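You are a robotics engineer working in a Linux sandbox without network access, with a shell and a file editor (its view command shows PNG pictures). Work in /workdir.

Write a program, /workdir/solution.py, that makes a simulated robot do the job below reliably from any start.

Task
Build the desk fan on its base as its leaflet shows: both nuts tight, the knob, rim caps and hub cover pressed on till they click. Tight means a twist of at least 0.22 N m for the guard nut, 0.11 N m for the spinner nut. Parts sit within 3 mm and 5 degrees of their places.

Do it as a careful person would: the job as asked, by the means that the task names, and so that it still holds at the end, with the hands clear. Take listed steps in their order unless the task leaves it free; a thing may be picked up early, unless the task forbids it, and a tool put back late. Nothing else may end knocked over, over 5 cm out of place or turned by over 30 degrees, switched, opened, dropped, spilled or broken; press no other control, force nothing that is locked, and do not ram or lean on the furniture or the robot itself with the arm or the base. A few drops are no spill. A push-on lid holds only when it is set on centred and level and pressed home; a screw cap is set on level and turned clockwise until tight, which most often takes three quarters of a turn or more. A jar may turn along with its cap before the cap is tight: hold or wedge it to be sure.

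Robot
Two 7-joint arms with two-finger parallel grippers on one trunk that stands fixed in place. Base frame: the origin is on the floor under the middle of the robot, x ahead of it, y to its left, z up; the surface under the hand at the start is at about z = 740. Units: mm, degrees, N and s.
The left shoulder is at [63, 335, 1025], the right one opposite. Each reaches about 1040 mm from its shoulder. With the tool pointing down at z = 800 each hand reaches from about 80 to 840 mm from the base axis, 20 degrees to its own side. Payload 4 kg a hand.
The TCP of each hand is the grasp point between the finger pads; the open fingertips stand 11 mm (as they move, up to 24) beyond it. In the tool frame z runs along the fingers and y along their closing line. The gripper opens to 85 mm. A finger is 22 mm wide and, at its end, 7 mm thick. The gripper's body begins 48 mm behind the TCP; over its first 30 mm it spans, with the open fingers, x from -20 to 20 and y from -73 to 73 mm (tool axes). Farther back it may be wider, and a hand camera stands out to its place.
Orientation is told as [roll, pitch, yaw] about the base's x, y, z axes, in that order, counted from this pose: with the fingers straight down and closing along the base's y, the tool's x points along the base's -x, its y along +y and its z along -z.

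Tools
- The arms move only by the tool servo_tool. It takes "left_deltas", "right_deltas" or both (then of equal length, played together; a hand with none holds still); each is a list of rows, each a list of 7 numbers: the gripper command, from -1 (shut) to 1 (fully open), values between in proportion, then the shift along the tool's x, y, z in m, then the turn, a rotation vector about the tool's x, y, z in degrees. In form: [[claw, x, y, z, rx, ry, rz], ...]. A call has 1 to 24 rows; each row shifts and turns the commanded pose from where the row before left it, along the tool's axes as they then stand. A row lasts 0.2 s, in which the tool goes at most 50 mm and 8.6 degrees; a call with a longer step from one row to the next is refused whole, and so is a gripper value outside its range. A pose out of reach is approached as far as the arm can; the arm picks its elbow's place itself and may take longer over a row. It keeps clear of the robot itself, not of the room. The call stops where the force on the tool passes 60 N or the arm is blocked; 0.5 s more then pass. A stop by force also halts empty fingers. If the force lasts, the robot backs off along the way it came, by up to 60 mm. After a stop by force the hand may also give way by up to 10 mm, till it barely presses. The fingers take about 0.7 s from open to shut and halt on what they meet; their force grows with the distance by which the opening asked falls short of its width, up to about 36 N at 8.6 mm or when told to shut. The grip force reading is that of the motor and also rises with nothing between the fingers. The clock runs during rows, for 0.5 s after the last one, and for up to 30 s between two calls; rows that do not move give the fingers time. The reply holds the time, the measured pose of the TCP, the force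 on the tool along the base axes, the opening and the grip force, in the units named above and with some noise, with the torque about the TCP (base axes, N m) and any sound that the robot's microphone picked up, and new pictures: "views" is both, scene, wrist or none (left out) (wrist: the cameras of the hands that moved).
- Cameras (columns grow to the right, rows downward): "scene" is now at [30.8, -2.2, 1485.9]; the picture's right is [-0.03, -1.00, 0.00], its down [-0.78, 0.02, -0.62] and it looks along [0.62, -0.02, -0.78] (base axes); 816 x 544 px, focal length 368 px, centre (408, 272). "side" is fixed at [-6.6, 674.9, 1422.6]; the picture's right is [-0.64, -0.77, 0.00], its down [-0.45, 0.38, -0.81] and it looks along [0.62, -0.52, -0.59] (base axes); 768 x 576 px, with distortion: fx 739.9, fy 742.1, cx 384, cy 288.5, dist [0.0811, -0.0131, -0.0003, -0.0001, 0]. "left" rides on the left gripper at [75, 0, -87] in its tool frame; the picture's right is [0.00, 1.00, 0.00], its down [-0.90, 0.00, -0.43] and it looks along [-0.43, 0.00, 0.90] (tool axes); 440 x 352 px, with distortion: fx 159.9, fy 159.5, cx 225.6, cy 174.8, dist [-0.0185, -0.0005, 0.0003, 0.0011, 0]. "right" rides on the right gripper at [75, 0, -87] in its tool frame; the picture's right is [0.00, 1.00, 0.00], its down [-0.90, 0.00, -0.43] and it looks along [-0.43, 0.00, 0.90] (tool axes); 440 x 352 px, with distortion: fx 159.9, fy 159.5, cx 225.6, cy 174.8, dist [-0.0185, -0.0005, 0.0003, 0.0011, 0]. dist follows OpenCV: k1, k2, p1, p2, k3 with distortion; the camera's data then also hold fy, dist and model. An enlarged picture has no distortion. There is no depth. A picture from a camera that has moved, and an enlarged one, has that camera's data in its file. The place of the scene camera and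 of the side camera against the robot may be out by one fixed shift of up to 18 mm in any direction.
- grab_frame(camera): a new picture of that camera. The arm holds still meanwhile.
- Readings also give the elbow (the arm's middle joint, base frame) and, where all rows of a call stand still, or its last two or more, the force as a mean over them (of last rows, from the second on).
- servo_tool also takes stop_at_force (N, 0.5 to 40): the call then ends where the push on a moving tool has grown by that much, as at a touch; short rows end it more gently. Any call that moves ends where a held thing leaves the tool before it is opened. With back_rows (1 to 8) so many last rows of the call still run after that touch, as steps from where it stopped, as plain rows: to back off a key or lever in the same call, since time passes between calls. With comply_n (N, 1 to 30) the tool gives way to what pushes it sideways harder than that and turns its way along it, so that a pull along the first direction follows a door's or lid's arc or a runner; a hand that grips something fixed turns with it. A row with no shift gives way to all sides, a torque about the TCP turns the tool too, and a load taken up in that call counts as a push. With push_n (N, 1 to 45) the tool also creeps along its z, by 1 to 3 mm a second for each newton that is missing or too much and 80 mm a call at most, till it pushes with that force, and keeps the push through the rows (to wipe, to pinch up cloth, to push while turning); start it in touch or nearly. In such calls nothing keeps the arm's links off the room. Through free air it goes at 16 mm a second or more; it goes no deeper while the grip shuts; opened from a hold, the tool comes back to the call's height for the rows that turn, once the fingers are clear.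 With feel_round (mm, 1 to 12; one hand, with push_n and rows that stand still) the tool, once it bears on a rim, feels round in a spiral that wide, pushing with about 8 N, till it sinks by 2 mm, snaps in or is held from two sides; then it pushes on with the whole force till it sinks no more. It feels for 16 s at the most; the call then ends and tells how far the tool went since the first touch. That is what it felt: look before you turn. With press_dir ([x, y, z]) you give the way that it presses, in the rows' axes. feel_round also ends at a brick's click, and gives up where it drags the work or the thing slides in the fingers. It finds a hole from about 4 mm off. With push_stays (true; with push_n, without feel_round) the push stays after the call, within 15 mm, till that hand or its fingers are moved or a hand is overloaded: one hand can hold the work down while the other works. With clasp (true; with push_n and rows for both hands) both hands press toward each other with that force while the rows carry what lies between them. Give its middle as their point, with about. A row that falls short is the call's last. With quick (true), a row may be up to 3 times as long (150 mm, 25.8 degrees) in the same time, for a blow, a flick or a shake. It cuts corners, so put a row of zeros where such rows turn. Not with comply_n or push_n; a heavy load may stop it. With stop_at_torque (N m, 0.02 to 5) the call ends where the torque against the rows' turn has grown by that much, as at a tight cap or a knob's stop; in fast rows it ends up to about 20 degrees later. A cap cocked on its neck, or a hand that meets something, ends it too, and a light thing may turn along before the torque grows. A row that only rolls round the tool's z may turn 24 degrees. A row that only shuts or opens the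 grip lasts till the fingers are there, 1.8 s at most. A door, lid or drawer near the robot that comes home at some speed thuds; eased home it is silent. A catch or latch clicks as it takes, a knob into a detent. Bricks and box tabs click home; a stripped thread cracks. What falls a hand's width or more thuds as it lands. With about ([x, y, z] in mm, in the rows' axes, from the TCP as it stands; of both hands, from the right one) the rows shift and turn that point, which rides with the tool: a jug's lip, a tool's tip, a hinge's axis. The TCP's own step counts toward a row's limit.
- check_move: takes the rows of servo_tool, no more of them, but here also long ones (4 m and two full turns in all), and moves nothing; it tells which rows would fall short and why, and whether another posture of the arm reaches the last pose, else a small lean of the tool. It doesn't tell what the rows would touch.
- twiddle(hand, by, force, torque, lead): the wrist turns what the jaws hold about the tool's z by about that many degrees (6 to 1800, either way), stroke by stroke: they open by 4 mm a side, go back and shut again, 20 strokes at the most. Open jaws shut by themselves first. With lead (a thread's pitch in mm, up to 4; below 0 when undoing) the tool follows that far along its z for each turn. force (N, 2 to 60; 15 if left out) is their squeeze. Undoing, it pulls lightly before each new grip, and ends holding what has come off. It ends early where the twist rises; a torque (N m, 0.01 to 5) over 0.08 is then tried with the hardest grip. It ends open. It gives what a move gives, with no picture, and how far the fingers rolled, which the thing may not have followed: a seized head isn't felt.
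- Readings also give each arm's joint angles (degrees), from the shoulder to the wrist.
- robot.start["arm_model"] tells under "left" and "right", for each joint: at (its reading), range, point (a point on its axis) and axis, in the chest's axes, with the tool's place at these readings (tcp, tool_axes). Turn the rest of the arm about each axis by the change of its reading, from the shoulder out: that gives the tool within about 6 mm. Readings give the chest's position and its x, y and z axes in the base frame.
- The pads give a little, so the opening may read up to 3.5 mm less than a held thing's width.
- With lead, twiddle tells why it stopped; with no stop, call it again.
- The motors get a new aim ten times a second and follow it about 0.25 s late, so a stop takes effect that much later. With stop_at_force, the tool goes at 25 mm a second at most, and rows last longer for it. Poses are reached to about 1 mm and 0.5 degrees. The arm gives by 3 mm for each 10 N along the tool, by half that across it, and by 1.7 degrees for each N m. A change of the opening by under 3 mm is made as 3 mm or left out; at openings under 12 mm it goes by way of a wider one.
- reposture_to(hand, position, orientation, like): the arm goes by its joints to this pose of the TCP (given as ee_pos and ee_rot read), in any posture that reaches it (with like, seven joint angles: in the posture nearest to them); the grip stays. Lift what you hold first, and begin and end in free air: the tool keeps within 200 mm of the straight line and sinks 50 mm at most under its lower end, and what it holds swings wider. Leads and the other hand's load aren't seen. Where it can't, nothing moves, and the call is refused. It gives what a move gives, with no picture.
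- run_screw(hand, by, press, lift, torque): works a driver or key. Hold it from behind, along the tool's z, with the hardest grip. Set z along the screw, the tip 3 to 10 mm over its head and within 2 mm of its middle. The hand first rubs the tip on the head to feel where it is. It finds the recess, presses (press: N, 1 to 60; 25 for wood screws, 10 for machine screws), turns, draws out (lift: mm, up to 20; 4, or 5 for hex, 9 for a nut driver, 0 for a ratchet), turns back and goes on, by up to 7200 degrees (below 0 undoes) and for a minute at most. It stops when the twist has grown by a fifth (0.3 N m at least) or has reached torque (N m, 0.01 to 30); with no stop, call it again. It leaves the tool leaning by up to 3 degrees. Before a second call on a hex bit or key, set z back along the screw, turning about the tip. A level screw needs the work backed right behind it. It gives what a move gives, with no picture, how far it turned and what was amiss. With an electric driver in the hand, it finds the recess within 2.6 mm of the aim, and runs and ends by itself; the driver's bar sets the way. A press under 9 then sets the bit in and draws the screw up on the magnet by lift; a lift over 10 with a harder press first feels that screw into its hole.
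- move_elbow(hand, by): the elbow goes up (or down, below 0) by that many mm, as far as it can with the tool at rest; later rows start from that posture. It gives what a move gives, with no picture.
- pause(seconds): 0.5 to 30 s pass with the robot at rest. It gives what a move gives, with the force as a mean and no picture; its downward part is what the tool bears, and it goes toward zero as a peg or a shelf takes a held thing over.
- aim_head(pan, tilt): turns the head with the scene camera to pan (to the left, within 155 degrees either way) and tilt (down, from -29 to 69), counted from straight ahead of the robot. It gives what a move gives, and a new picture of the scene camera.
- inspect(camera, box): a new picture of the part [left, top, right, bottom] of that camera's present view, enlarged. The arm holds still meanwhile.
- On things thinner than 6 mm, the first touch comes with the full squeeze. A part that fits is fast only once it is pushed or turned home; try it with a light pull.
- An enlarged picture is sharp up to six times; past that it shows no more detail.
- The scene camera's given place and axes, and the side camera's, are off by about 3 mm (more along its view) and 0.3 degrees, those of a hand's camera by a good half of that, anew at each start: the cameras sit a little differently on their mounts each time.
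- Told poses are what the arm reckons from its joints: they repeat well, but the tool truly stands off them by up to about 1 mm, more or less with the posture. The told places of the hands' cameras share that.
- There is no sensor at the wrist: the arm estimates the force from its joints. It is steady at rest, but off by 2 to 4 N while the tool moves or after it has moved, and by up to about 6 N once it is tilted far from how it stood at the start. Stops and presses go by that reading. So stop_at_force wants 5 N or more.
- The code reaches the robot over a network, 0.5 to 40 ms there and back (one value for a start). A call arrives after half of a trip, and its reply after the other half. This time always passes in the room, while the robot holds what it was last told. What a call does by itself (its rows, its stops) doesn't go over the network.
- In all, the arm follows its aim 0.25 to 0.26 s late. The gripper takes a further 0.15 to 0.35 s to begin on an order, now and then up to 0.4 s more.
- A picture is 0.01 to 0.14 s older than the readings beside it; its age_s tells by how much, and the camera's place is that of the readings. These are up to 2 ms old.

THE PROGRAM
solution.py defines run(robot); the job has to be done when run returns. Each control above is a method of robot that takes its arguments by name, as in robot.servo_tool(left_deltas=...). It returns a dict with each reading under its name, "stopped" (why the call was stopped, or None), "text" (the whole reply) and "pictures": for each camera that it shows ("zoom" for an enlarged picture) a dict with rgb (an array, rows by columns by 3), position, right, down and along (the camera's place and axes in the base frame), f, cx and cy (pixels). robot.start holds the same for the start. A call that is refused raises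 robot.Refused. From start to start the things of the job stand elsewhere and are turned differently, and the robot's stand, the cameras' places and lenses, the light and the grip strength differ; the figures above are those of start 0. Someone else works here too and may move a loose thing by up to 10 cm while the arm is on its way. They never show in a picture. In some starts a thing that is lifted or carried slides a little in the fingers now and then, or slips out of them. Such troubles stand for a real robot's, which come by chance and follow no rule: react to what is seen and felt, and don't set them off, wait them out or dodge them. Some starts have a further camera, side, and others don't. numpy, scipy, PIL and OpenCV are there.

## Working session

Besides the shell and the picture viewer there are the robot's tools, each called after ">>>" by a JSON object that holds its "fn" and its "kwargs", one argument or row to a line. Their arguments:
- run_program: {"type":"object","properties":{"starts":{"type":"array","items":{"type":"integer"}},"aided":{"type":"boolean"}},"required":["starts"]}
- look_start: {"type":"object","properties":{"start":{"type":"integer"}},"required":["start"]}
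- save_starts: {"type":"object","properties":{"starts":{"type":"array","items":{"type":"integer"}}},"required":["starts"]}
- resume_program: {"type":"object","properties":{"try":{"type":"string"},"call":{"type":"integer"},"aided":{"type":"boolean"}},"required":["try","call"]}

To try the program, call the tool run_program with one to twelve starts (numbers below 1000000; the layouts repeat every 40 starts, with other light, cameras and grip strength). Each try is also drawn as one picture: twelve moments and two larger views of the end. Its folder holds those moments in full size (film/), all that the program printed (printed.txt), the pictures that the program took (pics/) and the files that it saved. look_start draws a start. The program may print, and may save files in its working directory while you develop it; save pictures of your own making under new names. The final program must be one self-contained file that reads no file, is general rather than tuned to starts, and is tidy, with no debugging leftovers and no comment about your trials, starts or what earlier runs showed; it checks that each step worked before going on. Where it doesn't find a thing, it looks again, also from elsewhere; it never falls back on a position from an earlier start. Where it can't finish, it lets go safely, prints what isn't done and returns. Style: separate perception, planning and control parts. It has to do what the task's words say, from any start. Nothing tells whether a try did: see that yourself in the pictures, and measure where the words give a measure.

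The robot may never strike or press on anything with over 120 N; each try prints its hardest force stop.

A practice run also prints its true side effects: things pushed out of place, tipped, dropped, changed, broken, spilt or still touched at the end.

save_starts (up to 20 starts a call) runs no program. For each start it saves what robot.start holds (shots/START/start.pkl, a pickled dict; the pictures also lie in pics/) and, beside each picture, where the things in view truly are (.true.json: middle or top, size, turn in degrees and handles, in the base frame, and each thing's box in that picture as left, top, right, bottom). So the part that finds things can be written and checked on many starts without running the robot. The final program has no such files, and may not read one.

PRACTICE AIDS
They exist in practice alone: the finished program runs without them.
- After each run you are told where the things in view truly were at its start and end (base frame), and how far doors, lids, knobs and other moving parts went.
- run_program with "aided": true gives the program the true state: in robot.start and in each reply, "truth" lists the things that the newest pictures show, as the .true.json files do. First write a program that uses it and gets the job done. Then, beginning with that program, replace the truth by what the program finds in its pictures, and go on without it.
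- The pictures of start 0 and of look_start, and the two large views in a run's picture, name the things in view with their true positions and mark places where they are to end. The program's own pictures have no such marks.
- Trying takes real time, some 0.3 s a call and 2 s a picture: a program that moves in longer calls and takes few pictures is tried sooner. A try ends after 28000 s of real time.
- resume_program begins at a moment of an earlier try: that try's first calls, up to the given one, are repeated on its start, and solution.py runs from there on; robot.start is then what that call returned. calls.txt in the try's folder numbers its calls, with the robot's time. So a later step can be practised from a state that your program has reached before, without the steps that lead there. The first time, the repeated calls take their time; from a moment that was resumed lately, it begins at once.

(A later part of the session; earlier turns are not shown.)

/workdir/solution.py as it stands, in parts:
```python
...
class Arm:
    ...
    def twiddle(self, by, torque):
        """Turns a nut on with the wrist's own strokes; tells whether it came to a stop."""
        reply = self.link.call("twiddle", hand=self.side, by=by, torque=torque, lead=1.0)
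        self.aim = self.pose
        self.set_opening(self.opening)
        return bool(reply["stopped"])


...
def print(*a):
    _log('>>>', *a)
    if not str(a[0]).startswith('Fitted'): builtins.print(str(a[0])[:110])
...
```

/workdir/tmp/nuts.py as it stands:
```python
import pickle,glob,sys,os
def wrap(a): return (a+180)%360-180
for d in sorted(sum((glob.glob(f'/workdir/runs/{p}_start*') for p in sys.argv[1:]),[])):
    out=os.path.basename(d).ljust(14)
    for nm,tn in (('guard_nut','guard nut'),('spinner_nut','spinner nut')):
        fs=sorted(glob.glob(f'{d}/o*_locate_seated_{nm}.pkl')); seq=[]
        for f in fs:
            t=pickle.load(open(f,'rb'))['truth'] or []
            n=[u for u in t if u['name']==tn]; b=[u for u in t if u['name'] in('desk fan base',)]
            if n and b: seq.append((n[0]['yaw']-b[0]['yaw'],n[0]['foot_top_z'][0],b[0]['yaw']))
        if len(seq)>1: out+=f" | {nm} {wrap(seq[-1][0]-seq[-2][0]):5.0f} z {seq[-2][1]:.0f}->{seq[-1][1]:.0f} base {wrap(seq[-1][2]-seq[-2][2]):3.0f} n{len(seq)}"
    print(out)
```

>>> {"fn": "run_program", "kwargs": {
  "starts": [181,182,184,185,187,189,190,191,193,194,195,196],
  "aided": true
}}

```text
start 181: the program ran to its end; ended at 811 s after 400 calls; force stops 0; side effects: none; picture: runs/046_start181/film.png
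truly, at the start (base frame, mm): desk fan base middle [667.0, 20.0, 818.0], turned -105.0 degrees; pegged fan guard middle [669.0, 284.0, 770.0], turned -85.0 degrees; fan propeller middle [594.0, -198.0, 757.0], turned -87.0 degrees; domed fan guard middle [699.0, -342.0, 767.0], turned -87.0 degrees; guard nut middle [710.0, 429.0, 750.0], turned -85.0 degrees; spinner nut middle [640.0, 422.0, 751.0], turned -85.0 degrees; rim cap middle [529.0, 356.0, 751.0], turned -85.0 degrees; rim cap middle [534.0, 307.0, 751.0], turned -85.0 degrees; rim cap middle [539.0, 257.0, 751.0], turned -85.0 degrees; rim cap middle [544.0, 207.0, 751.0], turned -85.0 degrees; hub cover middle [566.0, -328.0, 752.0], turned 50.0 degrees; fan speed knob middle [555.0, 438.0, 752.0], turned -150.0 degrees; fan blade tray middle [653.0, -272.0, 745.0], turned -87.0 degrees; fan nuts tray middle [635.0, 321.0, 745.0], turned -85.0 degrees
truly, at the end (base frame, mm): desk fan base middle [493.0, 13.0, 818.0], turned -101.0 degrees; pegged fan guard middle [523.0, 7.0, 866.0], turned -101.0 degrees; fan propeller middle [525.0, 0.0, 874.0], turned -73.0 degrees; domed fan guard middle [524.0, 8.0, 899.0], turned -11.0 degrees; guard nut middle [523.0, 7.0, 851.0], turned -121.0 degrees; spinner nut middle [523.0, 7.0, 895.0], turned -136.0 degrees; rim cap middle [473.0, 82.0, 890.0], turned -150.0 degrees; rim cap middle [598.0, 57.0, 890.0], turned -51.0 degrees; rim cap middle [574.0, -68.0, 890.0], turned -133.0 degrees; rim cap middle [449.0, -43.0, 890.0], turned -43.0 degrees; hub cover middle [524.0, 8.0, 919.0], turned 78.0 degrees; fan speed knob middle [420.0, 27.0, 776.0], turned 82.0 degrees; stock card middle [140.0, -617.0, 851.0], turned -176.0 degrees; fan nuts tray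 middle [635.0, 321.0, 745.0], turned -85.0 degrees

start 182: the program ran to its end; ended at 822 s after 402 calls; force stops 0; side effects: none; picture: runs/046_start182/film.png
truly, at the start (base frame, mm): desk fan base middle [613.0, -87.0, 818.0], turned -98.0 degrees; pegged fan guard middle [641.0, 135.0, 770.0], turned -90.0 degrees; fan propeller middle [544.0, -286.0, 757.0], turned -93.0 degrees; domed fan guard middle [634.0, -440.0, 767.0], turned -93.0 degrees; guard nut middle [696.0, 275.0, 750.0], turned -90.0 degrees; spinner nut middle [626.0, 275.0, 751.0], turned -90.0 degrees; rim cap middle [509.0, 220.0, 751.0], turned -90.0 degrees; rim cap middle [509.0, 170.0, 751.0], turned -90.0 degrees; rim cap middle [509.0, 120.0, 751.0], turned -90.0 degrees; rim cap middle [509.0, 70.0, 751.0], turned -90.0 degrees; hub cover middle [706.0, -289.0, 752.0], turned -18.0 degrees; fan speed knob middle [390.0, 293.0, 748.0], turned 156.0 degrees; fan nuts tray middle [611.0, 175.0, 745.0], turned -90.0 degrees; teal t-shirt middle [864.0, 43.0, 788.0], its own corners (two of the hem, then the upper outer ends) [[770.0, 34.0, 749.0], [874.0, 62.0, 746.0], [783.0, -86.0, 756.0], [795.0, 102.0, 745.0]], the middle of its top edge [974.0, 10.0, 749.0], 12% lying open; fan blade tray middle [595.0, -366.0, 745.0], turned -93.0 degrees; laundry tub middle [872.0, 20.0, 782.0], turned -90.0 degrees
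truly, at the end (base frame, mm): desk fan base middle [397.0, -105.0, 818.0], turned -98.0 degrees; pegged fan guard middle [428.0, -110.0, 866.0], turned -97.0 degrees; fan propeller middle [431.0, -116.0, 874.0], turned -65.0 degrees; domed fan guard middle [427.0, -110.0, 899.0], turned -7.0 degrees; guard nut middle [427.0, -110.0, 851.0], turned -137.0 degrees; spinner nut middle [427.0, -110.0, 895.0], turned -136.0 degrees; rim cap middle [373.0, -38.0, 890.0], turned -118.0 degrees; rim cap middle [499.0, -55.0, 890.0], turned -42.0 degrees; rim cap middle [482.0, -181.0, 890.0], turned -121.0 degrees; rim cap middle [356.0, -165.0, 890.0], turned 151.0 degrees; hub cover middle [427.0, -110.0, 919.0], turned -110.0 degrees; fan speed knob middle [323.0, -96.0, 776.0], turned 108.0 degrees; fan blade tray middle [595.0, -366.0, 745.0], turned -93.0 degrees

start 184: the program ran to its end; ended at 823 s after 405 calls; force stops 0; side effects: none; picture: runs/046_start184/film.png
truly, at the start (base frame, mm): desk fan base middle [671.0, -86.0, 818.0], turned -87.0 degrees; pegged fan guard middle [691.0, 135.0, 770.0], turned -90.0 degrees; fan propeller middle [451.0, -230.0, 753.0], turned -151.0 degrees; domed fan guard middle [716.0, -458.0, 767.0], turned 175.0 degrees; guard nut middle [746.0, 275.0, 750.0], turned -90.0 degrees; spinner nut middle [676.0, 275.0, 751.0], turned -90.0 degrees; rim cap middle [559.0, 220.0, 751.0], turned -90.0 degrees; rim cap middle [559.0, 170.0, 751.0], turned -90.0 degrees; rim cap middle [559.0, 120.0, 751.0], turned -90.0 degrees; rim cap middle [559.0, 70.0, 751.0], turned -90.0 degrees; hub cover middle [770.0, -273.0, 752.0], turned 139.0 degrees; fan speed knob middle [517.0, 367.0, 748.0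], turned 154.0 degrees; fan blade tray middle [661.0, -384.0, 745.0], turned -92.0 degrees; fan nuts tray middle [661.0, 175.0, 745.0], turned -90.0 degrees
truly, at the end (base frame, mm): desk fan base middle [381.0, -46.0, 818.0], turned -87.0 degrees; pegged fan guard middle [412.0, -45.0, 866.0], turned -87.0 degrees; fan propeller middle [407.0, -50.0, 874.0], turned -133.0 degrees; domed fan guard middle [413.0, -45.0, 899.0], turned -87.0 degrees; guard nut middle [412.0, -44.0, 851.0], turned -136.0 degrees; spinner nut middle [412.0, -44.0, 895.0], turned -121.0 degrees; rim cap middle [345.0, 15.0, 890.0], turned -135.0 degrees; rim cap middle [472.0, 23.0, 890.0], turned -33.0 degrees; rim cap middle [480.0, -104.0, 890.0], turned -93.0 degrees; rim cap middle [353.0, -112.0, 890.0], turned 162.0 degrees; hub cover middle [413.0, -45.0, 919.0], turned 34.0 degrees; fan speed knob middle [307.0, -51.0, 776.0], turned 113.0 degrees; stock card middle [140.0, -717.0, 851.0], turned -176.0 degrees; fan blade tray middle [661.0, -384.0, 745.0], turned -92.0 degrees

start 185: the program ran to its end; ended at 844 s after 415 calls; force stops 0; side effects: none; picture: runs/046_start185/film.png
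truly, at the start (base frame, mm): desk fan base middle [572.0, 44.0, 818.0], turned -89.0 degrees; pegged fan guard middle [608.0, 278.0, 770.0], turned -85.0 degrees; fan propeller middle [532.0, -195.0, 757.0], turned -85.0 degrees; domed fan guard middle [642.0, -335.0, 767.0], turned -85.0 degrees; guard nut middle [651.0, 422.0, 750.0], turned -85.0 degrees; spinner nut middle [581.0, 416.0, 751.0], turned -85.0 degrees; rim cap middle [469.0, 352.0, 751.0], turned -85.0 degrees; rim cap middle [473.0, 302.0, 751.0], turned -85.0 degrees; rim cap middle [477.0, 252.0, 751.0], turned -85.0 degrees; rim cap middle [481.0, 202.0, 751.0], turned -85.0 degrees; hub cover middle [506.0, -420.0, 752.0], turned -120.0 degrees; fan speed knob middle [471.0, 425.0, 752.0], turned 19.0 degrees; fan nuts tray middle [574.0, 315.0, 745.0], turned -85.0 degrees; fan blade tray middle [593.0, -267.0, 745.0], turned -85.0 degrees
truly, at the end (base frame, mm): desk fan base middle [493.0, 16.0, 818.0], turned -89.0 degrees; pegged fan guard middle [523.0, 17.0, 866.0], turned -89.0 degrees; fan propeller middle [526.0, 9.0, 874.0], turned -74.0 degrees; domed fan guard middle [524.0, 17.0, 899.0], turned 1.0 degrees; guard nut middle [524.0, 17.0, 851.0], turned -130.0 degrees; spinner nut middle [524.0, 17.0, 895.0], turned -121.0 degrees; rim cap middle [459.0, 79.0, 890.0], turned -138.0 degrees; rim cap middle [586.0, 81.0, 890.0], turned -34.0 degrees; rim cap middle [588.0, -46.0, 890.0], turned -128.0 degrees; rim cap middle [460.0, -48.0, 890.0], turned -33.0 degrees; hub cover middle [524.0, 17.0, 919.0], turned -14.0 degrees; fan speed knob middle [419.0, 15.0, 776.0], turned 18.0 degrees; stock card middle [90.0, -617.0, 851.0], turned -176.0 degrees; fan nuts tray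 middle [574.0, 315.0, 745.0], turned -85.0 degrees
Trouble: the fingers did not get the knob.

start 187: the program ran to its end; ended at 815 s after 405 calls; force stops 0; side effects: none; picture: runs/046_start187/film.png
truly, at the start (base frame, mm): desk fan base middle [685.0, -79.0, 818.0], turned -98.0 degrees; pegged fan guard middle [711.0, 131.0, 770.0], turned -88.0 degrees; fan propeller middle [658.0, -295.0, 757.0], turned -92.0 degrees; domed fan guard middle [751.0, -447.0, 767.0], turned -92.0 degrees; guard nut middle [762.0, 272.0, 750.0], turned -88.0 degrees; spinner nut middle [692.0, 270.0, 751.0], turned -88.0 degrees; rim cap middle [577.0, 212.0, 751.0], turned -88.0 degrees; rim cap middle [578.0, 162.0, 751.0], turned -88.0 degrees; rim cap middle [579.0, 112.0, 751.0], turned -88.0 degrees; rim cap middle [581.0, 62.0, 751.0], turned -88.0 degrees; hub cover middle [591.0, -424.0, 752.0], turned -41.0 degrees; fan speed knob middle [633.0, 376.0, 748.0], turned 63.0 degrees; fan blade tray middle [711.0, -374.0, 745.0], turned -92.0 degrees; fan nuts tray middle [680.0, 170.0, 745.0], turned -88.0 degrees
truly, at the end (base frame, mm): desk fan base middle [438.0, -78.0, 818.0], turned -98.0 degrees; pegged fan guard middle [468.0, -82.0, 866.0], turned -98.0 degrees; fan propeller middle [471.0, -89.0, 874.0], turned -67.0 degrees; domed fan guard middle [468.0, -83.0, 899.0], turned -8.0 degrees; guard nut middle [468.0, -82.0, 851.0], turned -143.0 degrees; spinner nut middle [468.0, -82.0, 895.0], turned -132.0 degrees; rim cap middle [414.0, -11.0, 890.0], turned -136.0 degrees; rim cap middle [540.0, -27.0, 890.0], turned -37.0 degrees; rim cap middle [523.0, -154.0, 890.0], turned -132.0 degrees; rim cap middle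 [397.0, -137.0, 890.0], turned 164.0 degrees; hub cover middle [468.0, -83.0, 919.0], turned 13.0 degrees; fan speed knob middle [364.0, -67.0, 776.0], turned 10.0 degrees; stock card middle [190.0, -717.0, 851.0], turned -176.0 degrees

start 189: the program ran to its end; ended at 872 s after 438 calls; force stops 0; side effects: none; picture: runs/046_start189/film.png
truly, at the start (base frame, mm): desk fan base middle [741.0, -26.0, 818.0], turned -91.0 degrees; pegged fan guard middle [725.0, 177.0, 770.0], turned -90.0 degrees; fan propeller middle [521.0, -214.0, 756.0], turned -73.0 degrees; domed fan guard middle [733.0, -402.0, 767.0], turned -89.0 degrees; guard nut middle [780.0, 317.0, 750.0], turned -90.0 degrees; spinner nut middle [710.0, 317.0, 751.0], turned -90.0 degrees; rim cap middle [593.0, 262.0, 751.0], turned -90.0 degrees; rim cap middle [593.0, 212.0, 751.0], turned -90.0 degrees; rim cap middle [593.0, 162.0, 751.0], turned -90.0 degrees; rim cap middle [593.0, 112.0, 751.0], turned -90.0 degrees; hub cover middle [767.0, -214.0, 752.0], turned 14.0 degrees; fan speed knob middle [576.0, 413.0, 748.0], turned 15.0 degrees; fan nuts tray middle [695.0, 217.0, 745.0], turned -90.0 degrees
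truly, at the end (base frame, mm): desk fan base middle [430.0, -26.0, 818.0], turned -91.0 degrees; pegged fan guard middle [462.0, -26.0, 866.0], turned -91.0 degrees; fan propeller middle [468.0, -31.0, 874.0], turned -38.0 degrees; domed fan guard middle [462.0, -26.0, 899.0], turned -1.0 degrees; guard nut middle [461.0, -26.0, 851.0], turned -144.0 degrees; spinner nut middle [461.0, -26.0, 895.0], turned -132.0 degrees; rim cap middle [399.0, 38.0, 890.0], turned -123.0 degrees; rim cap middle [526.0, 36.0, 890.0], turned -35.0 degrees; rim cap middle [524.0, -91.0, 890.0], turned -119.0 degrees; rim cap middle [397.0, -89.0, 890.0], turned 149.0 degrees; hub cover middle [462.0, -26.0, 919.0], turned 56.0 degrees; fan speed knob middle [356.0, -25.0, 776.0], turned -41.0 degrees; stock card middle [190.0, -667.0, 851.0], turned -176.0 degrees
Trouble: the fingers did not get the knob.

start 190: the program ran to its end; ended at 846 s after 418 calls; force stops 0; side effects: none; picture: runs/046_start190/film.png
truly, at the start (base frame, mm): desk fan base middle [660.0, 8.0, 818.0], turned -82.0 degrees; pegged fan guard middle [674.0, 223.0, 770.0], turned -95.0 degrees; fan propeller middle [493.0, -267.0, 756.0], turned -102.0 degrees; domed fan guard middle [701.0, -349.0, 767.0], turned -89.0 degrees; guard nut middle [741.0, 357.0, 750.0], turned -95.0 degrees; spinner nut middle [671.0, 364.0, 751.0], turned -95.0 degrees; rim cap middle [550.0, 319.0, 751.0], turned -95.0 degrees; rim cap middle [545.0, 269.0, 751.0], turned -95.0 degrees; rim cap middle [541.0, 219.0, 751.0], turned -95.0 degrees; rim cap middle [536.0, 170.0, 751.0], turned -95.0 degrees; hub cover middle [728.0, -212.0, 752.0], turned -1.0 degrees; fan speed knob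 middle [576.0, 382.0, 752.0], turned 30.0 degrees; fan nuts tray middle [647.0, 265.0, 745.0], turned -95.0 degrees; fan blade tray middle [657.0, -277.0, 745.0], turned -89.0 degrees
truly, at the end (base frame, mm): desk fan base middle [473.0, -31.0, 818.0], turned -82.0 degrees; pegged fan guard middle [504.0, -27.0, 866.0], turned -82.0 degrees; fan propeller middle [507.0, -34.0, 874.0], turned -62.0 degrees; domed fan guard middle [505.0, -27.0, 899.0], turned -82.0 degrees; guard nut middle [504.0, -27.0, 851.0], turned -138.0 degrees; spinner nut middle [504.0, -27.0, 895.0], turned -137.0 degrees; rim cap middle [432.0, 28.0, 890.0], turned -124.0 degrees; rim cap middle [558.0, 45.0, 890.0], turned -35.0 degrees; rim cap middle [576.0, -81.0, 890.0], turned -120.0 degrees; rim cap middle [450.0, -99.0, 890.0], turned 160.0 degrees; hub cover middle [505.0, -27.0, 919.0], turned -44.0 degrees; fan speed knob middle [400.0, -41.0, 776.0], turned -16.0 degrees; stock card middle [140.0, -617.0, 851.0], turned -176.0 degrees

start 191: the program ran to its end; ended at 823 s after 399 calls; force stops 0; side effects: none; picture: runs/046_start191/film.png
truly, at the start (base frame, mm): desk fan base middle [672.0, -42.0, 818.0], turned -86.0 degrees; pegged fan guard middle [666.0, 175.0, 770.0], turned -95.0 degrees; fan propeller middle [613.0, -226.0, 757.0], turned -90.0 degrees; domed fan guard middle [711.0, -375.0, 767.0], turned -90.0 degrees; guard nut middle [732.0, 310.0, 750.0], turned -95.0 degrees; spinner nut middle [663.0, 315.0, 751.0], turned -95.0 degrees; rim cap middle [541.0, 270.0, 751.0], turned -95.0 degrees; rim cap middle [537.0, 220.0, 751.0], turned -95.0 degrees; rim cap middle [533.0, 170.0, 751.0], turned -95.0 degrees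; rim cap middle [529.0, 121.0, 751.0], turned -95.0 degrees; hub cover middle [780.0, -254.0, 752.0], turned -74.0 degrees; fan speed knob middle [607.0, 449.0, 748.0], turned 52.0 degrees; fan nuts tray middle [639.0, 217.0, 745.0], turned -95.0 degrees; fan blade tray middle [668.0, -303.0, 745.0], turned -90.0 degrees
truly, at the end (base frame, mm): desk fan base middle [442.0, -71.0, 818.0], turned -86.0 degrees; pegged fan guard middle [472.0, -68.0, 866.0], turned -86.0 degrees; fan propeller middle [476.0, -75.0, 874.0], turned -64.0 degrees; domed fan guard middle [473.0, -68.0, 899.0], turned 4.0 degrees; guard nut middle [473.0, -68.0, 851.0], turned -138.0 degrees; spinner nut middle [473.0, -68.0, 895.0], turned -135.0 degrees; rim cap middle [404.0, -10.0, 890.0], turned -131.0 degrees; rim cap middle [531.0, 0.0, 890.0], turned -27.0 degrees; rim cap middle [541.0, -127.0, 890.0], turned -114.0 degrees; rim cap middle [414.0, -137.0, 890.0], turned 163.0 degrees; hub cover middle [473.0, -68.0, 919.0], turned -48.0 degrees; fan speed knob middle [368.0, -76.0, 776.0], turned 3.0 degrees; stock card middle [140.0, -667.0, 851.0], turned -176.0 degrees

start 193: the program ran to its end; ended at 860 s after 423 calls; force stops 0; side effects: none; picture: runs/046_start193/film.png
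truly, at the start (base frame, mm): desk fan base middle [683.0, -25.0, 818.0], turned -90.0 degrees; pegged fan guard middle [729.0, 174.0, 770.0], turned -92.0 degrees; fan propeller middle [642.0, -221.0, 757.0], turned -87.0 degrees; domed fan guard middle [748.0, -365.0, 767.0], turned -87.0 degrees; guard nut middle [789.0, 312.0, 750.0], turned -92.0 degrees; spinner nut middle [719.0, 314.0, 751.0], turned -92.0 degrees; rim cap middle [600.0, 264.0, 751.0], turned -92.0 degrees; rim cap middle [598.0, 214.0, 751.0], turned -92.0 degrees; rim cap middle [596.0, 164.0, 751.0], turned -92.0 degrees; rim cap middle [594.0, 114.0, 751.0], turned -92.0 degrees; hub cover middle [808.0, -240.0, 752.0], turned 171.0 degrees; fan speed knob middle [597.0, 437.0, 748.0], turned -123.0 degrees; fan blade tray middle [701.0, -295.0, 745.0], turned -87.0 degrees; fan nuts tray middle [700.0, 215.0, 745.0], turned -92.0 degrees
truly, at the end (base frame, mm): desk fan base middle [453.0, -43.0, 818.0], turned -91.0 degrees; pegged fan guard middle [484.0, -43.0, 866.0], turned -91.0 degrees; fan propeller middle [487.0, -51.0, 874.0], turned -69.0 degrees; domed fan guard middle [485.0, -42.0, 899.0], turned -1.0 degrees; guard nut middle [484.0, -43.0, 851.0], turned -147.0 degrees; spinner nut middle [484.0, -43.0, 895.0], turned -136.0 degrees; rim cap middle [421.0, 21.0, 890.0], turned -124.0 degrees; rim cap middle [549.0, 20.0, 890.0], turned -37.0 degrees; rim cap middle [547.0, -107.0, 890.0], turned -117.0 degrees; rim cap middle [420.0, -106.0, 890.0], turned 155.0 degrees; hub cover middle [485.0, -42.0, 919.0], turned 52.0 degrees; fan speed knob middle [379.0, -42.0, 776.0], turned -178.0 degrees; stock card middle [190.0, -667.0, 851.0], turned -176.0 degrees
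Trouble: the fingers did not get the knob.

start 194: the program ran to its end; ended at 799 s after 400 calls; force stops 0; side effects: none; picture: runs/046_start194/film.png
truly, at the start (base frame, mm): desk fan base middle [578.0, 26.0, 818.0], turned -84.0 degrees; pegged fan guard middle [691.0, 235.0, 770.0], turned -90.0 degrees; fan propeller middle [582.0, -199.0, 757.0], turned -82.0 degrees; domed fan guard middle [699.0, -334.0, 767.0], turned -82.0 degrees; guard nut middle [746.0, 375.0, 750.0], turned -90.0 degrees; spinner nut middle [676.0, 375.0, 751.0], turned -90.0 degrees; rim cap middle [559.0, 320.0, 751.0], turned -90.0 degrees; rim cap middle [559.0, 270.0, 751.0], turned -90.0 degrees; rim cap middle [559.0, 220.0, 751.0], turned -90.0 degrees; rim cap middle [559.0, 170.0, 751.0], turned -90.0 degrees; hub cover middle [555.0, -352.0, 752.0], turned 27.0 degrees; fan speed knob middle [451.0, 386.0, 748.0], turned -169.0 degrees; fan blade tray middle [647.0, -268.0, 745.0], turned -82.0 degrees; fan nuts tray middle [661.0, 275.0, 745.0], turned -90.0 degrees
truly, at the end (base frame, mm): desk fan base middle [467.0, -12.0, 818.0], turned -83.0 degrees; pegged fan guard middle [498.0, -8.0, 866.0], turned -83.0 degrees; fan propeller middle [501.0, -15.0, 874.0], turned -65.0 degrees; domed fan guard middle [498.0, -8.0, 899.0], turned -83.0 degrees; guard nut middle [498.0, -8.0, 851.0], turned -139.0 degrees; spinner nut middle [498.0, -8.0, 895.0], turned -130.0 degrees; rim cap middle [427.0, 47.0, 890.0], turned -130.0 degrees; rim cap middle [553.0, 63.0, 890.0], turned -25.0 degrees; rim cap middle [569.0, -63.0, 890.0], turned -120.0 degrees; rim cap middle [443.0, -80.0, 890.0], turned 156.0 degrees; hub cover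 middle [498.0, -8.0, 919.0], turned 64.0 degrees; fan speed knob middle [394.0, -20.0, 776.0], turned 138.0 degrees; stock card middle [140.0, -617.0, 851.0], turned -176.0 degrees

start 195: the program ran to its end; ended at 842 s after 409 calls; force stops 0; side effects: none; picture: runs/046_start195/film.png
truly, at the start (base frame, mm): desk fan base middle [695.0, 17.0, 818.0], turned -88.0 degrees; pegged fan guard middle [703.0, 224.0, 770.0], turned -92.0 degrees; fan propeller middle [552.0, -184.0, 757.0], turned 48.0 degrees; domed fan guard middle [741.0, -362.0, 767.0], turned -94.0 degrees; guard nut middle [762.0, 362.0, 750.0], turned -92.0 degrees; spinner nut middle [692.0, 364.0, 751.0], turned -92.0 degrees; rim cap middle [574.0, 312.0, 751.0], turned -92.0 degrees; rim cap middle [572.0, 262.0, 751.0], turned -92.0 degrees; rim cap middle [571.0, 212.0, 751.0], turned -92.0 degrees; rim cap middle [569.0, 162.0, 751.0], turned -92.0 degrees; hub cover middle [811.0, -192.0, 752.0], turned -102.0 degrees; fan speed knob middle [647.0, 471.0, 748.0], turned -129.0 degrees; fan nuts tray middle [674.0, 264.0, 745.0], turned -92.0 degrees
truly, at the end (base frame, mm): desk fan base middle [447.0, -13.0, 818.0], turned -88.0 degrees; pegged fan guard middle [477.0, -12.0, 866.0], turned -88.0 degrees; fan propeller middle [482.0, -6.0, 874.0], turned 51.0 degrees; domed fan guard middle [477.0, -12.0, 899.0], turned -87.0 degrees; guard nut middle [478.0, -12.0, 851.0], turned -135.0 degrees; spinner nut middle [478.0, -12.0, 895.0], turned -140.0 degrees; rim cap middle [411.0, 49.0, 890.0], turned -124.0 degrees; rim cap middle [538.0, 55.0, 890.0], turned -30.0 degrees; rim cap middle [544.0, -73.0, 890.0], turned -123.0 degrees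; rim cap middle [416.0, -78.0, 890.0], turned 156.0 degrees; hub cover middle [477.0, -12.0, 919.0], turned 147.0 degrees; fan speed knob middle [373.0, -16.0, 776.0], turned 174.0 degrees; stock card middle [190.0, -617.0, 851.0], turned -176.0 degrees

start 196: the program ran to its end; ended at 811 s after 400 calls; force stops 0; side effects: none; picture: runs/046_start196/film.png
truly, at the start (base frame, mm): desk fan base middle [641.0, 66.0, 818.0], turned -95.0 degrees; pegged fan guard middle [641.0, 285.0, 770.0], turned -90.0 degrees; fan propeller middle [535.0, -165.0, 757.0], turned -87.0 degrees; domed fan guard middle [641.0, -309.0, 767.0], turned -87.0 degrees; guard nut middle [696.0, 425.0, 750.0], turned -90.0 degrees; spinner nut middle [626.0, 425.0, 751.0], turned -90.0 degrees; rim cap middle [509.0, 370.0, 751.0], turned -90.0 degrees; rim cap middle [509.0, 320.0, 751.0], turned -90.0 degrees; rim cap middle [509.0, 270.0, 751.0], turned -90.0 degrees; rim cap middle [509.0, 220.0, 751.0], turned -90.0 degrees; hub cover middle [482.0, -361.0, 752.0], turned -9.0 degrees; fan speed knob middle [476.0, 538.0, 748.0], turned -134.0 degrees; fan nuts tray middle [611.0, 325.0, 745.0], turned -90.0 degrees; fan blade tray middle [594.0, -239.0, 745.0], turned -87.0 degrees
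truly, at the end (base frame, mm): desk fan base middle [453.0, 26.0, 818.0], turned -94.0 degrees; pegged fan guard middle [484.0, 24.0, 866.0], turned -94.0 degrees; fan propeller middle [487.0, 16.0, 874.0], turned -65.0 degrees; domed fan guard middle [484.0, 24.0, 899.0], turned -4.0 degrees; guard nut middle [484.0, 24.0, 851.0], turned -127.0 degrees; spinner nut middle [484.0, 24.0, 895.0], turned -137.0 degrees; rim cap middle [425.0, 92.0, 890.0], turned -131.0 degrees; rim cap middle [552.0, 83.0, 890.0], turned -45.0 degrees; rim cap middle [543.0, -44.0, 890.0], turned -133.0 degrees; rim cap middle [416.0, -35.0, 890.0], turned -33.0 degrees; hub cover middle [484.0, 24.0, 919.0], turned 36.0 degrees; fan speed knob middle [379.0, 31.0, 776.0], turned 158.0 degrees; stock card middle [90.0, -567.0, 851.0], turned -176.0 degrees; fan nuts tray middle [611.0, 325.0, 745.0], turned -90.0 degrees
```

```bash
cd /workdir && python3 tmp/nuts.py 046 && for s in 185 189 193; do grep -n -B8 -A12 "did not get" runs/046_start$s/trace.txt | grep -v "stroke\|  free " | sed 's/ cpu .*//; s/  */ /g' | cut -c1-170 | grep "loose\|>>>\|lowered\|gripped"; echo; done
```

```text
046_start181   | guard_nut    -2 z 850->844 base   3 n2 | spinner_nut     2 z 893->887 base   1 n2
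046_start182   | guard_nut     3 z 850->844 base   0 n2 | spinner_nut     2 z 893->887 base   0 n2
046_start184   | guard_nut    -3 z 850->844 base   0 n2 | spinner_nut     0 z 893->887 base   0 n2
046_start185   | guard_nut    -7 z 850->844 base   1 n2 | spinner_nut     2 z 893->887 base   0 n2
046_start187   | guard_nut    -2 z 850->844 base   0 n2 | spinner_nut     2 z 893->887 base   0 n2
046_start189   | guard_nut   -11 z 850->844 base   0 n2 | spinner_nut     2 z 893->887 base   0 n2
046_start190   | guard_nut    -4 z 850->844 base   1 n2 | spinner_nut     2 z 893->887 base   0 n2
046_start191   | guard_nut    -5 z 850->844 base   0 n2 | spinner_nut     1 z 893->887 base   0 n2
046_start193   | guard_nut   -14 z 850->844 base  -1 n2 | spinner_nut     2 z 893->887 base  -1 n2
046_start194   | guard_nut   -14 z 850->844 base   1 n2 | spinner_nut     0 z 893->887 base   0 n2
046_start195   | guard_nut    -2 z 850->844 base   0 n2 | spinner_nut     2 z 893->887 base   0 n2
046_start196   | guard_nut     0 z 850->844 base   0 n2 | spinner_nut     2 z 893->887 base   0 n2
25-[ 94.6 #60] o011_locate_loose_knob [471.6 424.2 744. ] yaw 0.2 tilt 0.0 s 0.91 moved [ 1.6 -1.8 0. ] err [ 0.6 -0.8 0. ]
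26-[ 98.2 #62] o012_locate_loose_knob [471.2 425.1 744. ] yaw -1.7 tilt 0.0 s 0.90 moved [-0.4 0.9 0. ] err [0.2 0.1 0. ]
27-[ 103.5 #64] lowered left touch False at [-0.1 0.6 -0.5] F [ 1.6 -1. 1.6] foot 
28:[ 106.1 #66] >>> Trouble: the fingers did not get the knob.
33-[ 115.3 #73] loose [('pegged guard', [610.0, 280.0]), ('domed guard', [642.0, -338.0]), ('propeller', [530.0, -190.0]), ('hub cover', [502.0, -422.0]), ('guard nut', [

27-[ 96.3 #61] o011_locate_loose_knob [576.2 413.8 740. ] yaw 0.0 tilt 0.0 s 0.86 moved [6.2 1.8 0. ] err [0.2 0.8 0. ]
29-[ 101.6 #64] o012_locate_loose_knob [576.5 413.8 740. ] yaw 0.2 tilt 0.0 s 0.88 moved [ 0.3 -0. 0. ] err [0.5 0.8 0. ]
30-[ 107.1 #66] lowered left touch False at [-0. -0.2 -0.1] F [-1.2 0.3 3.4] foot 
31:[ 109.8 #68] >>> Trouble: the fingers did not get the knob.
36-[ 118.5 #75] loose [('pegged guard', [724.0, 178.0]), ('domed guard', [734.0, -404.0]), ('propeller', [518.0, -208.0]), ('hub cover', [764.0, -214.0]), ('guard nut', [

24-[ 88.9 #58] o011_locate_loose_knob [597.3 437. 740. ] yaw 2.7 tilt 0.0 s 0.89 moved [7.3 3. 0. ] err [ 0.3 -0. 0. ]
25-[ 92.6 #60] o012_locate_loose_knob [597.2 437.1 740. ] yaw 5.5 tilt 0.0 s 0.85 moved [-0.1 0.2 0. ] err [0.2 0.1 0. ]
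26-[ 98.2 #62] lowered left touch False at [ 0.4 0.3 -0.3] F [ 0.8 -1.1 0.1] foot 
27:[ 100.9 #64] >>> Trouble: the fingers did not get the knob.
33-[ 112.3 #72] loose [('pegged guard', [730.0, 176.0]), ('domed guard', [748.0, -368.0]), ('propeller', [638.0, -214.0]), ('hub cover', [806.0, -240.0]), ('guard nut', [
```

View /workdir/runs/046_start189/film.png

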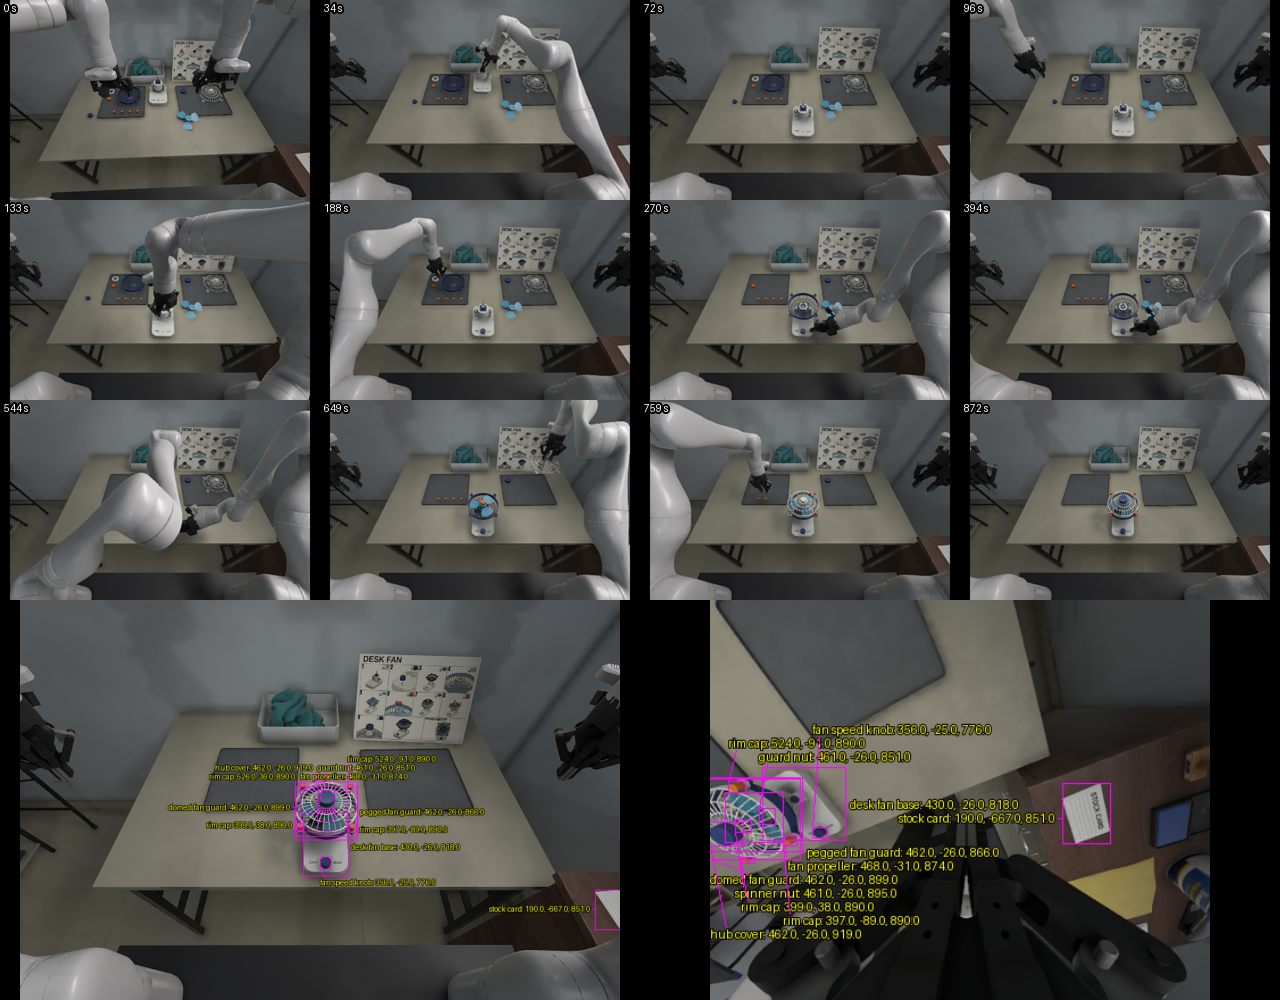

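```bash
cd /workdir && cat tmp/nuts.py; for s in 193 194 196 189; do grep "twiddle" runs/046_start$s/trace.txt | sed 's/  */ /g' | cut -c1-230; echo; done
```

```text
import pickle,glob,sys,os
def wrap(a): return (a+180)%360-180
for d in sorted(sum((glob.glob(f'/workdir/runs/{p}_start*') for p in sys.argv[1:]),[])):
    out=os.path.basename(d).ljust(14)
    for nm,tn in (('guard_nut','guard nut'),('spinner_nut','spinner nut')):
        fs=sorted(glob.glob(f'{d}/o*_locate_seated_{nm}.pkl')); seq=[]
        for f in fs:
            t=pickle.load(open(f,'rb'))['truth'] or []
            n=[u for u in t if u['name']==tn]; b=[u for u in t if u['name'] in('desk fan base',)]
            if n and b: seq.append((n[0]['yaw']-b[0]['yaw'],n[0]['foot_top_z'][0],b[0]['yaw']))
        if len(seq)>1: out+=f" | {nm} {wrap(seq[-1][0]-seq[-2][0]):5.0f} z {seq[-2][1]:.0f}->{seq[-1][1]:.0f} base {wrap(seq[-1][2]-seq[-2][2]):3.0f} n{len(seq)}"
    print(out)
[ 364.7 #174] twiddle left the twist at the wrist rose to the torque asked for | p [484. -44.1 867.7] F [-0.6 0.6 1.4] w 67.6 221.0 3
[ 377.3 #175] twiddle left the twist at the wrist rose to the torque asked for | p [483.7 -44.1 867.5] F [ 0.6 -1.7 1.4] w 66.4 1.0 2
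[ 577.6 #252] twiddle left the twist at the wrist rose to the torque asked for | p [483.7 -43.3 914.4] F [ 1.2 -1.3 0.6] w 38.4 222.0 3
[ 589.9 #253] twiddle left the twist at the wrist rose to the torque asked for | p [483.7 -43.3 914.4] F [-0.7 -1.3 0.6] w 38.8 2.0 2

[ 322.3 #150] twiddle left the twist at the wrist rose to the torque asked for | p [498.4 -11.6 867.4] F [-0.3 -0.4 0.8] w 67.7 203.0 3
[ 334.5 #151] twiddle left the twist at the wrist rose to the torque asked for | p [498.3 -11.4 867.9] F [-1.2 0.7 0.3] w 66.5 0.0 2
[ 532.6 #230] twiddle left the twist at the wrist rose to the torque asked for | p [497.9 -7.5 913.1] F [-1.3 -0.7 2. ] w 38.4 223.0 3
[ 544.5 #231] twiddle left the twist at the wrist rose to the torque asked for | p [498. -7.3 913.4] F [-0.9 -0.3 1. ] w 38.8 1.0 2

[ 323.5 #148] twiddle left the twist at the wrist rose to the torque asked for | p [483.1 22.8 868. ] F [ 0.1 0. -0.4] w 67.7 215.0 3
[ 336.3 #149] twiddle left the twist at the wrist rose to the torque asked for | p [482.9 23. 868.3] F [-0.6 0.1 0.3] w 66.4 1.0 2
[ 538.6 #227] twiddle left the twist at the wrist rose to the torque asked for | p [483.1 24.5 913.6] F [-0.7 -0.7 -0.9] w 38.4 222.0 3
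[ 550.6 #228] twiddle left the twist at the wrist rose to the torque asked for | p [483. 24.1 914. ] F [-0.9 0.3 -0.2] w 38.8 1.0 2

[ 371.7 #179] twiddle left the twist at the wrist rose to the torque asked for | p [461.8 -26.2 869. ] F [-0.9 -0.5 0.9] w 67.2 197.0 3
[ 384.2 #180] twiddle left the twist at the wrist rose to the torque asked for | p [461.6 -26. 869.6] F [0.2 0.7 2.6] w 67.7 10.0 2
[ 605.1 #270] twiddle left the twist at the wrist rose to the torque asked for | p [461.8 -25.5 912.6] F [-1.2 1.3 1.2] w 38.4 222.0 3
[ 616.9 #271] twiddle left the twist at the wrist rose to the torque asked for | p [461.7 -26. 913. ] F [-2.1 1.6 2.5] w 38.9 2.0 2
```

```bash
cd /workdir && cat > tmp/x_tight.py <<'EOF'
def run(robot):
    def nut():
        r = robot.grab_frame(camera='scene')
        t = {u['name']: u for u in r['truth']}
        r2 = robot.grab_frame(camera='left')
        t.update({u['name']: u for u in r2['truth']})
        print('   ', [(n, t[n]['yaw']) for n in ('guard nut', 'desk fan base') if n in t], r2['right_wrist_force'])
    nut()
    for torque in (0.45, 0.6, 0.8, 1.5):
        r = robot.twiddle(hand='left', by=30, torque=torque, lead=1.0)
        print(torque, str(r['stopped'])[:50], r.get('fingers rolled'), r.get('strokes'), r.get('heard'))
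        nut()
EOF
cp tmp/x_tight.py solution.py; sed -n 150,152p runs/046_start194/calls.txt | cut -c1-150
```

```text
150 322.3 s twiddle
151 334.5 s twiddle
152 335.6 s servo_tool
```

>>> {"fn": "resume_program", "kwargs": {
  "try": "046_start194",
  "call": 151,
  "aided": true
}}

```text
start 194: the program crashed; ended at 335 s after 2 calls; force stops 0; side effects: dfan base is still touched; picture: runs/047_start194/film.png
truly, at the start (base frame, mm): desk fan base middle [578.0, 26.0, 818.0], turned -84.0 degrees; pegged fan guard middle [691.0, 235.0, 770.0], turned -90.0 degrees; fan propeller middle [582.0, -199.0, 757.0], turned -82.0 degrees; domed fan guard middle [699.0, -334.0, 767.0], turned -82.0 degrees; guard nut middle [746.0, 375.0, 750.0], turned -90.0 degrees; spinner nut middle [676.0, 375.0, 751.0], turned -90.0 degrees; rim cap middle [559.0, 320.0, 751.0], turned -90.0 degrees; rim cap middle [559.0, 270.0, 751.0], turned -90.0 degrees; rim cap middle [559.0, 220.0, 751.0], turned -90.0 degrees; rim cap middle [559.0, 170.0, 751.0], turned -90.0 degrees; hub cover middle [555.0, -352.0, 752.0], turned 27.0 degrees; fan speed knob middle [451.0, 386.0, 748.0], turned -169.0 degrees; fan blade tray middle [647.0, -268.0, 745.0], turned -82.0 degrees; fan nuts tray middle [661.0, 275.0, 745.0], turned -90.0 degrees
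truly, at the end (base frame, mm): desk fan base middle [467.0, -12.0, 818.0], turned -83.0 degrees; pegged fan guard middle [498.0, -9.0, 866.0], turned -82.0 degrees; fan propeller middle [582.0, -199.0, 757.0], turned -82.0 degrees; domed fan guard middle [699.0, -334.0, 767.0], turned -82.0 degrees; guard nut middle [498.0, -9.0, 851.0], turned -139.0 degrees; spinner nut middle [676.0, 375.0, 751.0], turned -90.0 degrees; rim cap middle [559.0, 320.0, 751.0], turned -90.0 degrees; rim cap middle [559.0, 270.0, 751.0], turned -90.0 degrees; rim cap middle [559.0, 220.0, 751.0], turned -90.0 degrees; rim cap middle [559.0, 170.0, 751.0], turned -90.0 degrees; hub cover middle [555.0, -352.0, 752.0], turned 27.0 degrees; fan speed knob middle [393.0, -21.0, 776.0], turned 138.0 degrees; fan blade tray middle [647.0, -268.0, 745.0], turned -82.0 degrees; fan nuts tray middle [661.0, 275.0, 745.0], turned -90.0 degrees
Traceback (most recent call last):
  File "solution.py", line 8, in run
    nut()
    ~~~^^
  File "solution.py", line 7, in nut
    print('   ', [(n, t[n]['yaw']) for n in ('guard nut', 'desk fan base') if n in t], r2['right_wrist_force'])
                                                                                       ~~^^^^^^^^^^^^^^^^^^^^^
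KeyError: 'right_wrist_force'
```

```bash
cd /workdir && sed -i "s/, r2\['right_wrist_force'\])/)/" tmp/x_tight.py && cp tmp/x_tight.py solution.py
```

```text
(no output)
```

>>> {"fn": "resume_program", "kwargs": {
  "try": "046_start194",
  "call": 151,
  "aided": true
}}

```text
start 194: the program ran to its end; ended at 386 s after 14 calls; force stops 0; side effects: dfan base is still touched; picture: runs/048_start194/film.png
truly, at the start (base frame, mm): desk fan base middle [578.0, 26.0, 818.0], turned -84.0 degrees; pegged fan guard middle [691.0, 235.0, 770.0], turned -90.0 degrees; fan propeller middle [582.0, -199.0, 757.0], turned -82.0 degrees; domed fan guard middle [699.0, -334.0, 767.0], turned -82.0 degrees; guard nut middle [746.0, 375.0, 750.0], turned -90.0 degrees; spinner nut middle [676.0, 375.0, 751.0], turned -90.0 degrees; rim cap middle [559.0, 320.0, 751.0], turned -90.0 degrees; rim cap middle [559.0, 270.0, 751.0], turned -90.0 degrees; rim cap middle [559.0, 220.0, 751.0], turned -90.0 degrees; rim cap middle [559.0, 170.0, 751.0], turned -90.0 degrees; hub cover middle [555.0, -352.0, 752.0], turned 27.0 degrees; fan speed knob middle [451.0, 386.0, 748.0], turned -169.0 degrees; fan blade tray middle [647.0, -268.0, 745.0], turned -82.0 degrees; fan nuts tray middle [661.0, 275.0, 745.0], turned -90.0 degrees
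truly, at the end (base frame, mm): desk fan base middle [468.0, -14.0, 818.0], turned -86.0 degrees; pegged fan guard middle [499.0, -11.0, 866.0], turned -85.0 degrees; fan propeller middle [582.0, -199.0, 757.0], turned -82.0 degrees; domed fan guard middle [699.0, -334.0, 767.0], turned -82.0 degrees; guard nut middle [499.0, -11.0, 851.0], turned -151.0 degrees; spinner nut middle [676.0, 375.0, 751.0], turned -90.0 degrees; rim cap middle [559.0, 320.0, 751.0], turned -90.0 degrees; rim cap middle [559.0, 270.0, 751.0], turned -90.0 degrees; rim cap middle [559.0, 220.0, 751.0], turned -90.0 degrees; rim cap middle [559.0, 170.0, 751.0], turned -90.0 degrees; hub cover middle [555.0, -352.0, 752.0], turned 27.0 degrees; fan speed knob middle [394.0, -19.0, 776.0], turned 135.0 degrees; fan blade tray middle [647.0, -268.0, 745.0], turned -82.0 degrees; fan nuts tray middle [661.0, 275.0, 745.0], turned -90.0 degrees
    [('guard nut', -139.0), ('desk fan base', -83.0)]
0.45 the twist at the wrist rose to the torque asked fo 1.0 2 None
    [('guard nut', -141.0), ('desk fan base', -82.0)]
0.6 the twist at the wrist rose to the torque asked fo 0.0 2 None
    [('guard nut', -141.0), ('desk fan base', -83.0)]
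0.8 the twist at the wrist rose to the torque asked fo 0.0 2 None
    [('guard nut', -143.0), ('desk fan base', -82.0)]
1.5 None 30.0 2 None
    [('guard nut', -151.0), ('desk fan base', -86.0)]
```

```bash
cd /workdir && cat > tmp/x_tight.py <<'EOF'
import numpy as np
def run(robot):
    def nut():
        t = {u['name']: u for u in robot.grab_frame(camera='scene')['truth']}
        t.update({u['name']: u for u in robot.grab_frame(camera='left')['truth']})
        return [t[n]['yaw'] for n in ('guard nut', 'desk fan base') if n in t]
    def mean(claw, n=5):
        v = [robot.servo_tool(left_deltas=[[claw,0,0,0,0,0,0]] * 2)['left_wrist_torque'][2] for _ in range(n)]
        return np.mean(v), np.std(v) / np.sqrt(n)
    claw = robot.start['left_gripper_width'] / 42.5 - 1
    bias = mean(claw); print('open', np.round(bias, 3), nut())
    robot.servo_tool(left_deltas=[[-1,0,0,0,0,0,0]] * 3)
    print('shut', np.round(mean(-1), 3), nut())
    for k in range(14):
        r = robot.servo_tool(left_deltas=[[-1,0,0,0,0,0,0.5 if k < 6 else 1.5]] + [[-1,0,0,0,0,0,0]])
        m = mean(-1)
        print(k, r['left_ee_rot'][2], np.round(m[0] - bias[0], 2), np.round(m[1], 2), nut(), r.get('heard'))
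    robot.servo_tool(left_deltas=[[claw,0,0,0,0,0,0]] * 3)
    print('open', np.round(mean(claw), 3), nut())
EOF
cp tmp/x_tight.py solution.py
```

```text
(no output)
```

>>> {"fn": "resume_program", "kwargs": {
  "try": "046_start194",
  "call": 151,
  "aided": true
}}

```text
start 194: the program ran to its end; ended at 432 s after 135 calls; force stops 0; side effects: dfan base is still touched; picture: runs/049_start194/film.png
truly, at the start (base frame, mm): desk fan base middle [578.0, 26.0, 818.0], turned -84.0 degrees; pegged fan guard middle [691.0, 235.0, 770.0], turned -90.0 degrees; fan propeller middle [582.0, -199.0, 757.0], turned -82.0 degrees; domed fan guard middle [699.0, -334.0, 767.0], turned -82.0 degrees; guard nut middle [746.0, 375.0, 750.0], turned -90.0 degrees; spinner nut middle [676.0, 375.0, 751.0], turned -90.0 degrees; rim cap middle [559.0, 320.0, 751.0], turned -90.0 degrees; rim cap middle [559.0, 270.0, 751.0], turned -90.0 degrees; rim cap middle [559.0, 220.0, 751.0], turned -90.0 degrees; rim cap middle [559.0, 170.0, 751.0], turned -90.0 degrees; hub cover middle [555.0, -352.0, 752.0], turned 27.0 degrees; fan speed knob middle [451.0, 386.0, 748.0], turned -169.0 degrees; fan blade tray middle [647.0, -268.0, 745.0], turned -82.0 degrees; fan nuts tray middle [661.0, 275.0, 745.0], turned -90.0 degrees
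truly, at the end (base frame, mm): desk fan base middle [470.0, -14.0, 818.0], turned -86.0 degrees; pegged fan guard middle [500.0, -12.0, 866.0], turned -85.0 degrees; fan propeller middle [582.0, -199.0, 757.0], turned -82.0 degrees; domed fan guard middle [699.0, -334.0, 767.0], turned -82.0 degrees; guard nut middle [500.0, -12.0, 851.0], turned -146.0 degrees; spinner nut middle [676.0, 375.0, 751.0], turned -90.0 degrees; rim cap middle [559.0, 320.0, 751.0], turned -90.0 degrees; rim cap middle [559.0, 270.0, 751.0], turned -90.0 degrees; rim cap middle [559.0, 220.0, 751.0], turned -90.0 degrees; rim cap middle [559.0, 170.0, 751.0], turned -90.0 degrees; hub cover middle [555.0, -352.0, 752.0], turned 27.0 degrees; fan speed knob middle [396.0, -19.0, 776.0], turned 135.0 degrees; fan blade tray middle [647.0, -268.0, 745.0], turned -82.0 degrees; fan nuts tray middle [661.0, 275.0, 745.0], turned -90.0 degrees
open [-0.182  0.002] [-139.0, -83.0]
shut [-0.242  0.108] [-139.0, -84.0]
0 86.7 0.02 0.11 [-139.0, -84.0] None
1 86.4 0.06 0.08 [-140.0, -84.0] None
2 86.0 0.11 0.1 [-140.0, -84.0] None
3 85.5 0.15 0.1 [-140.0, -84.0] None
4 85.1 0.11 0.08 [-140.0, -84.0] None
5 84.8 0.12 0.05 [-140.0, -84.0] None
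6 84.0 0.32 0.06 [-141.0, -85.0] None
7 82.8 0.54 0.02 [-141.0, -85.0] None
8 81.3 0.7 0.03 [-142.0, -85.0] None
9 79.8 0.66 0.03 [-143.0, -85.0] None
10 78.2 0.8 0.01 [-144.0, -86.0] None
11 77.0 0.96 0.04 [-145.0, -86.0] None
12 75.6 1.03 0.04 [-145.0, -86.0] None
13 74.1 0.82 0.06 [-146.0, -86.0] None
open [-0.084  0.002] [-146.0, -86.0]
```

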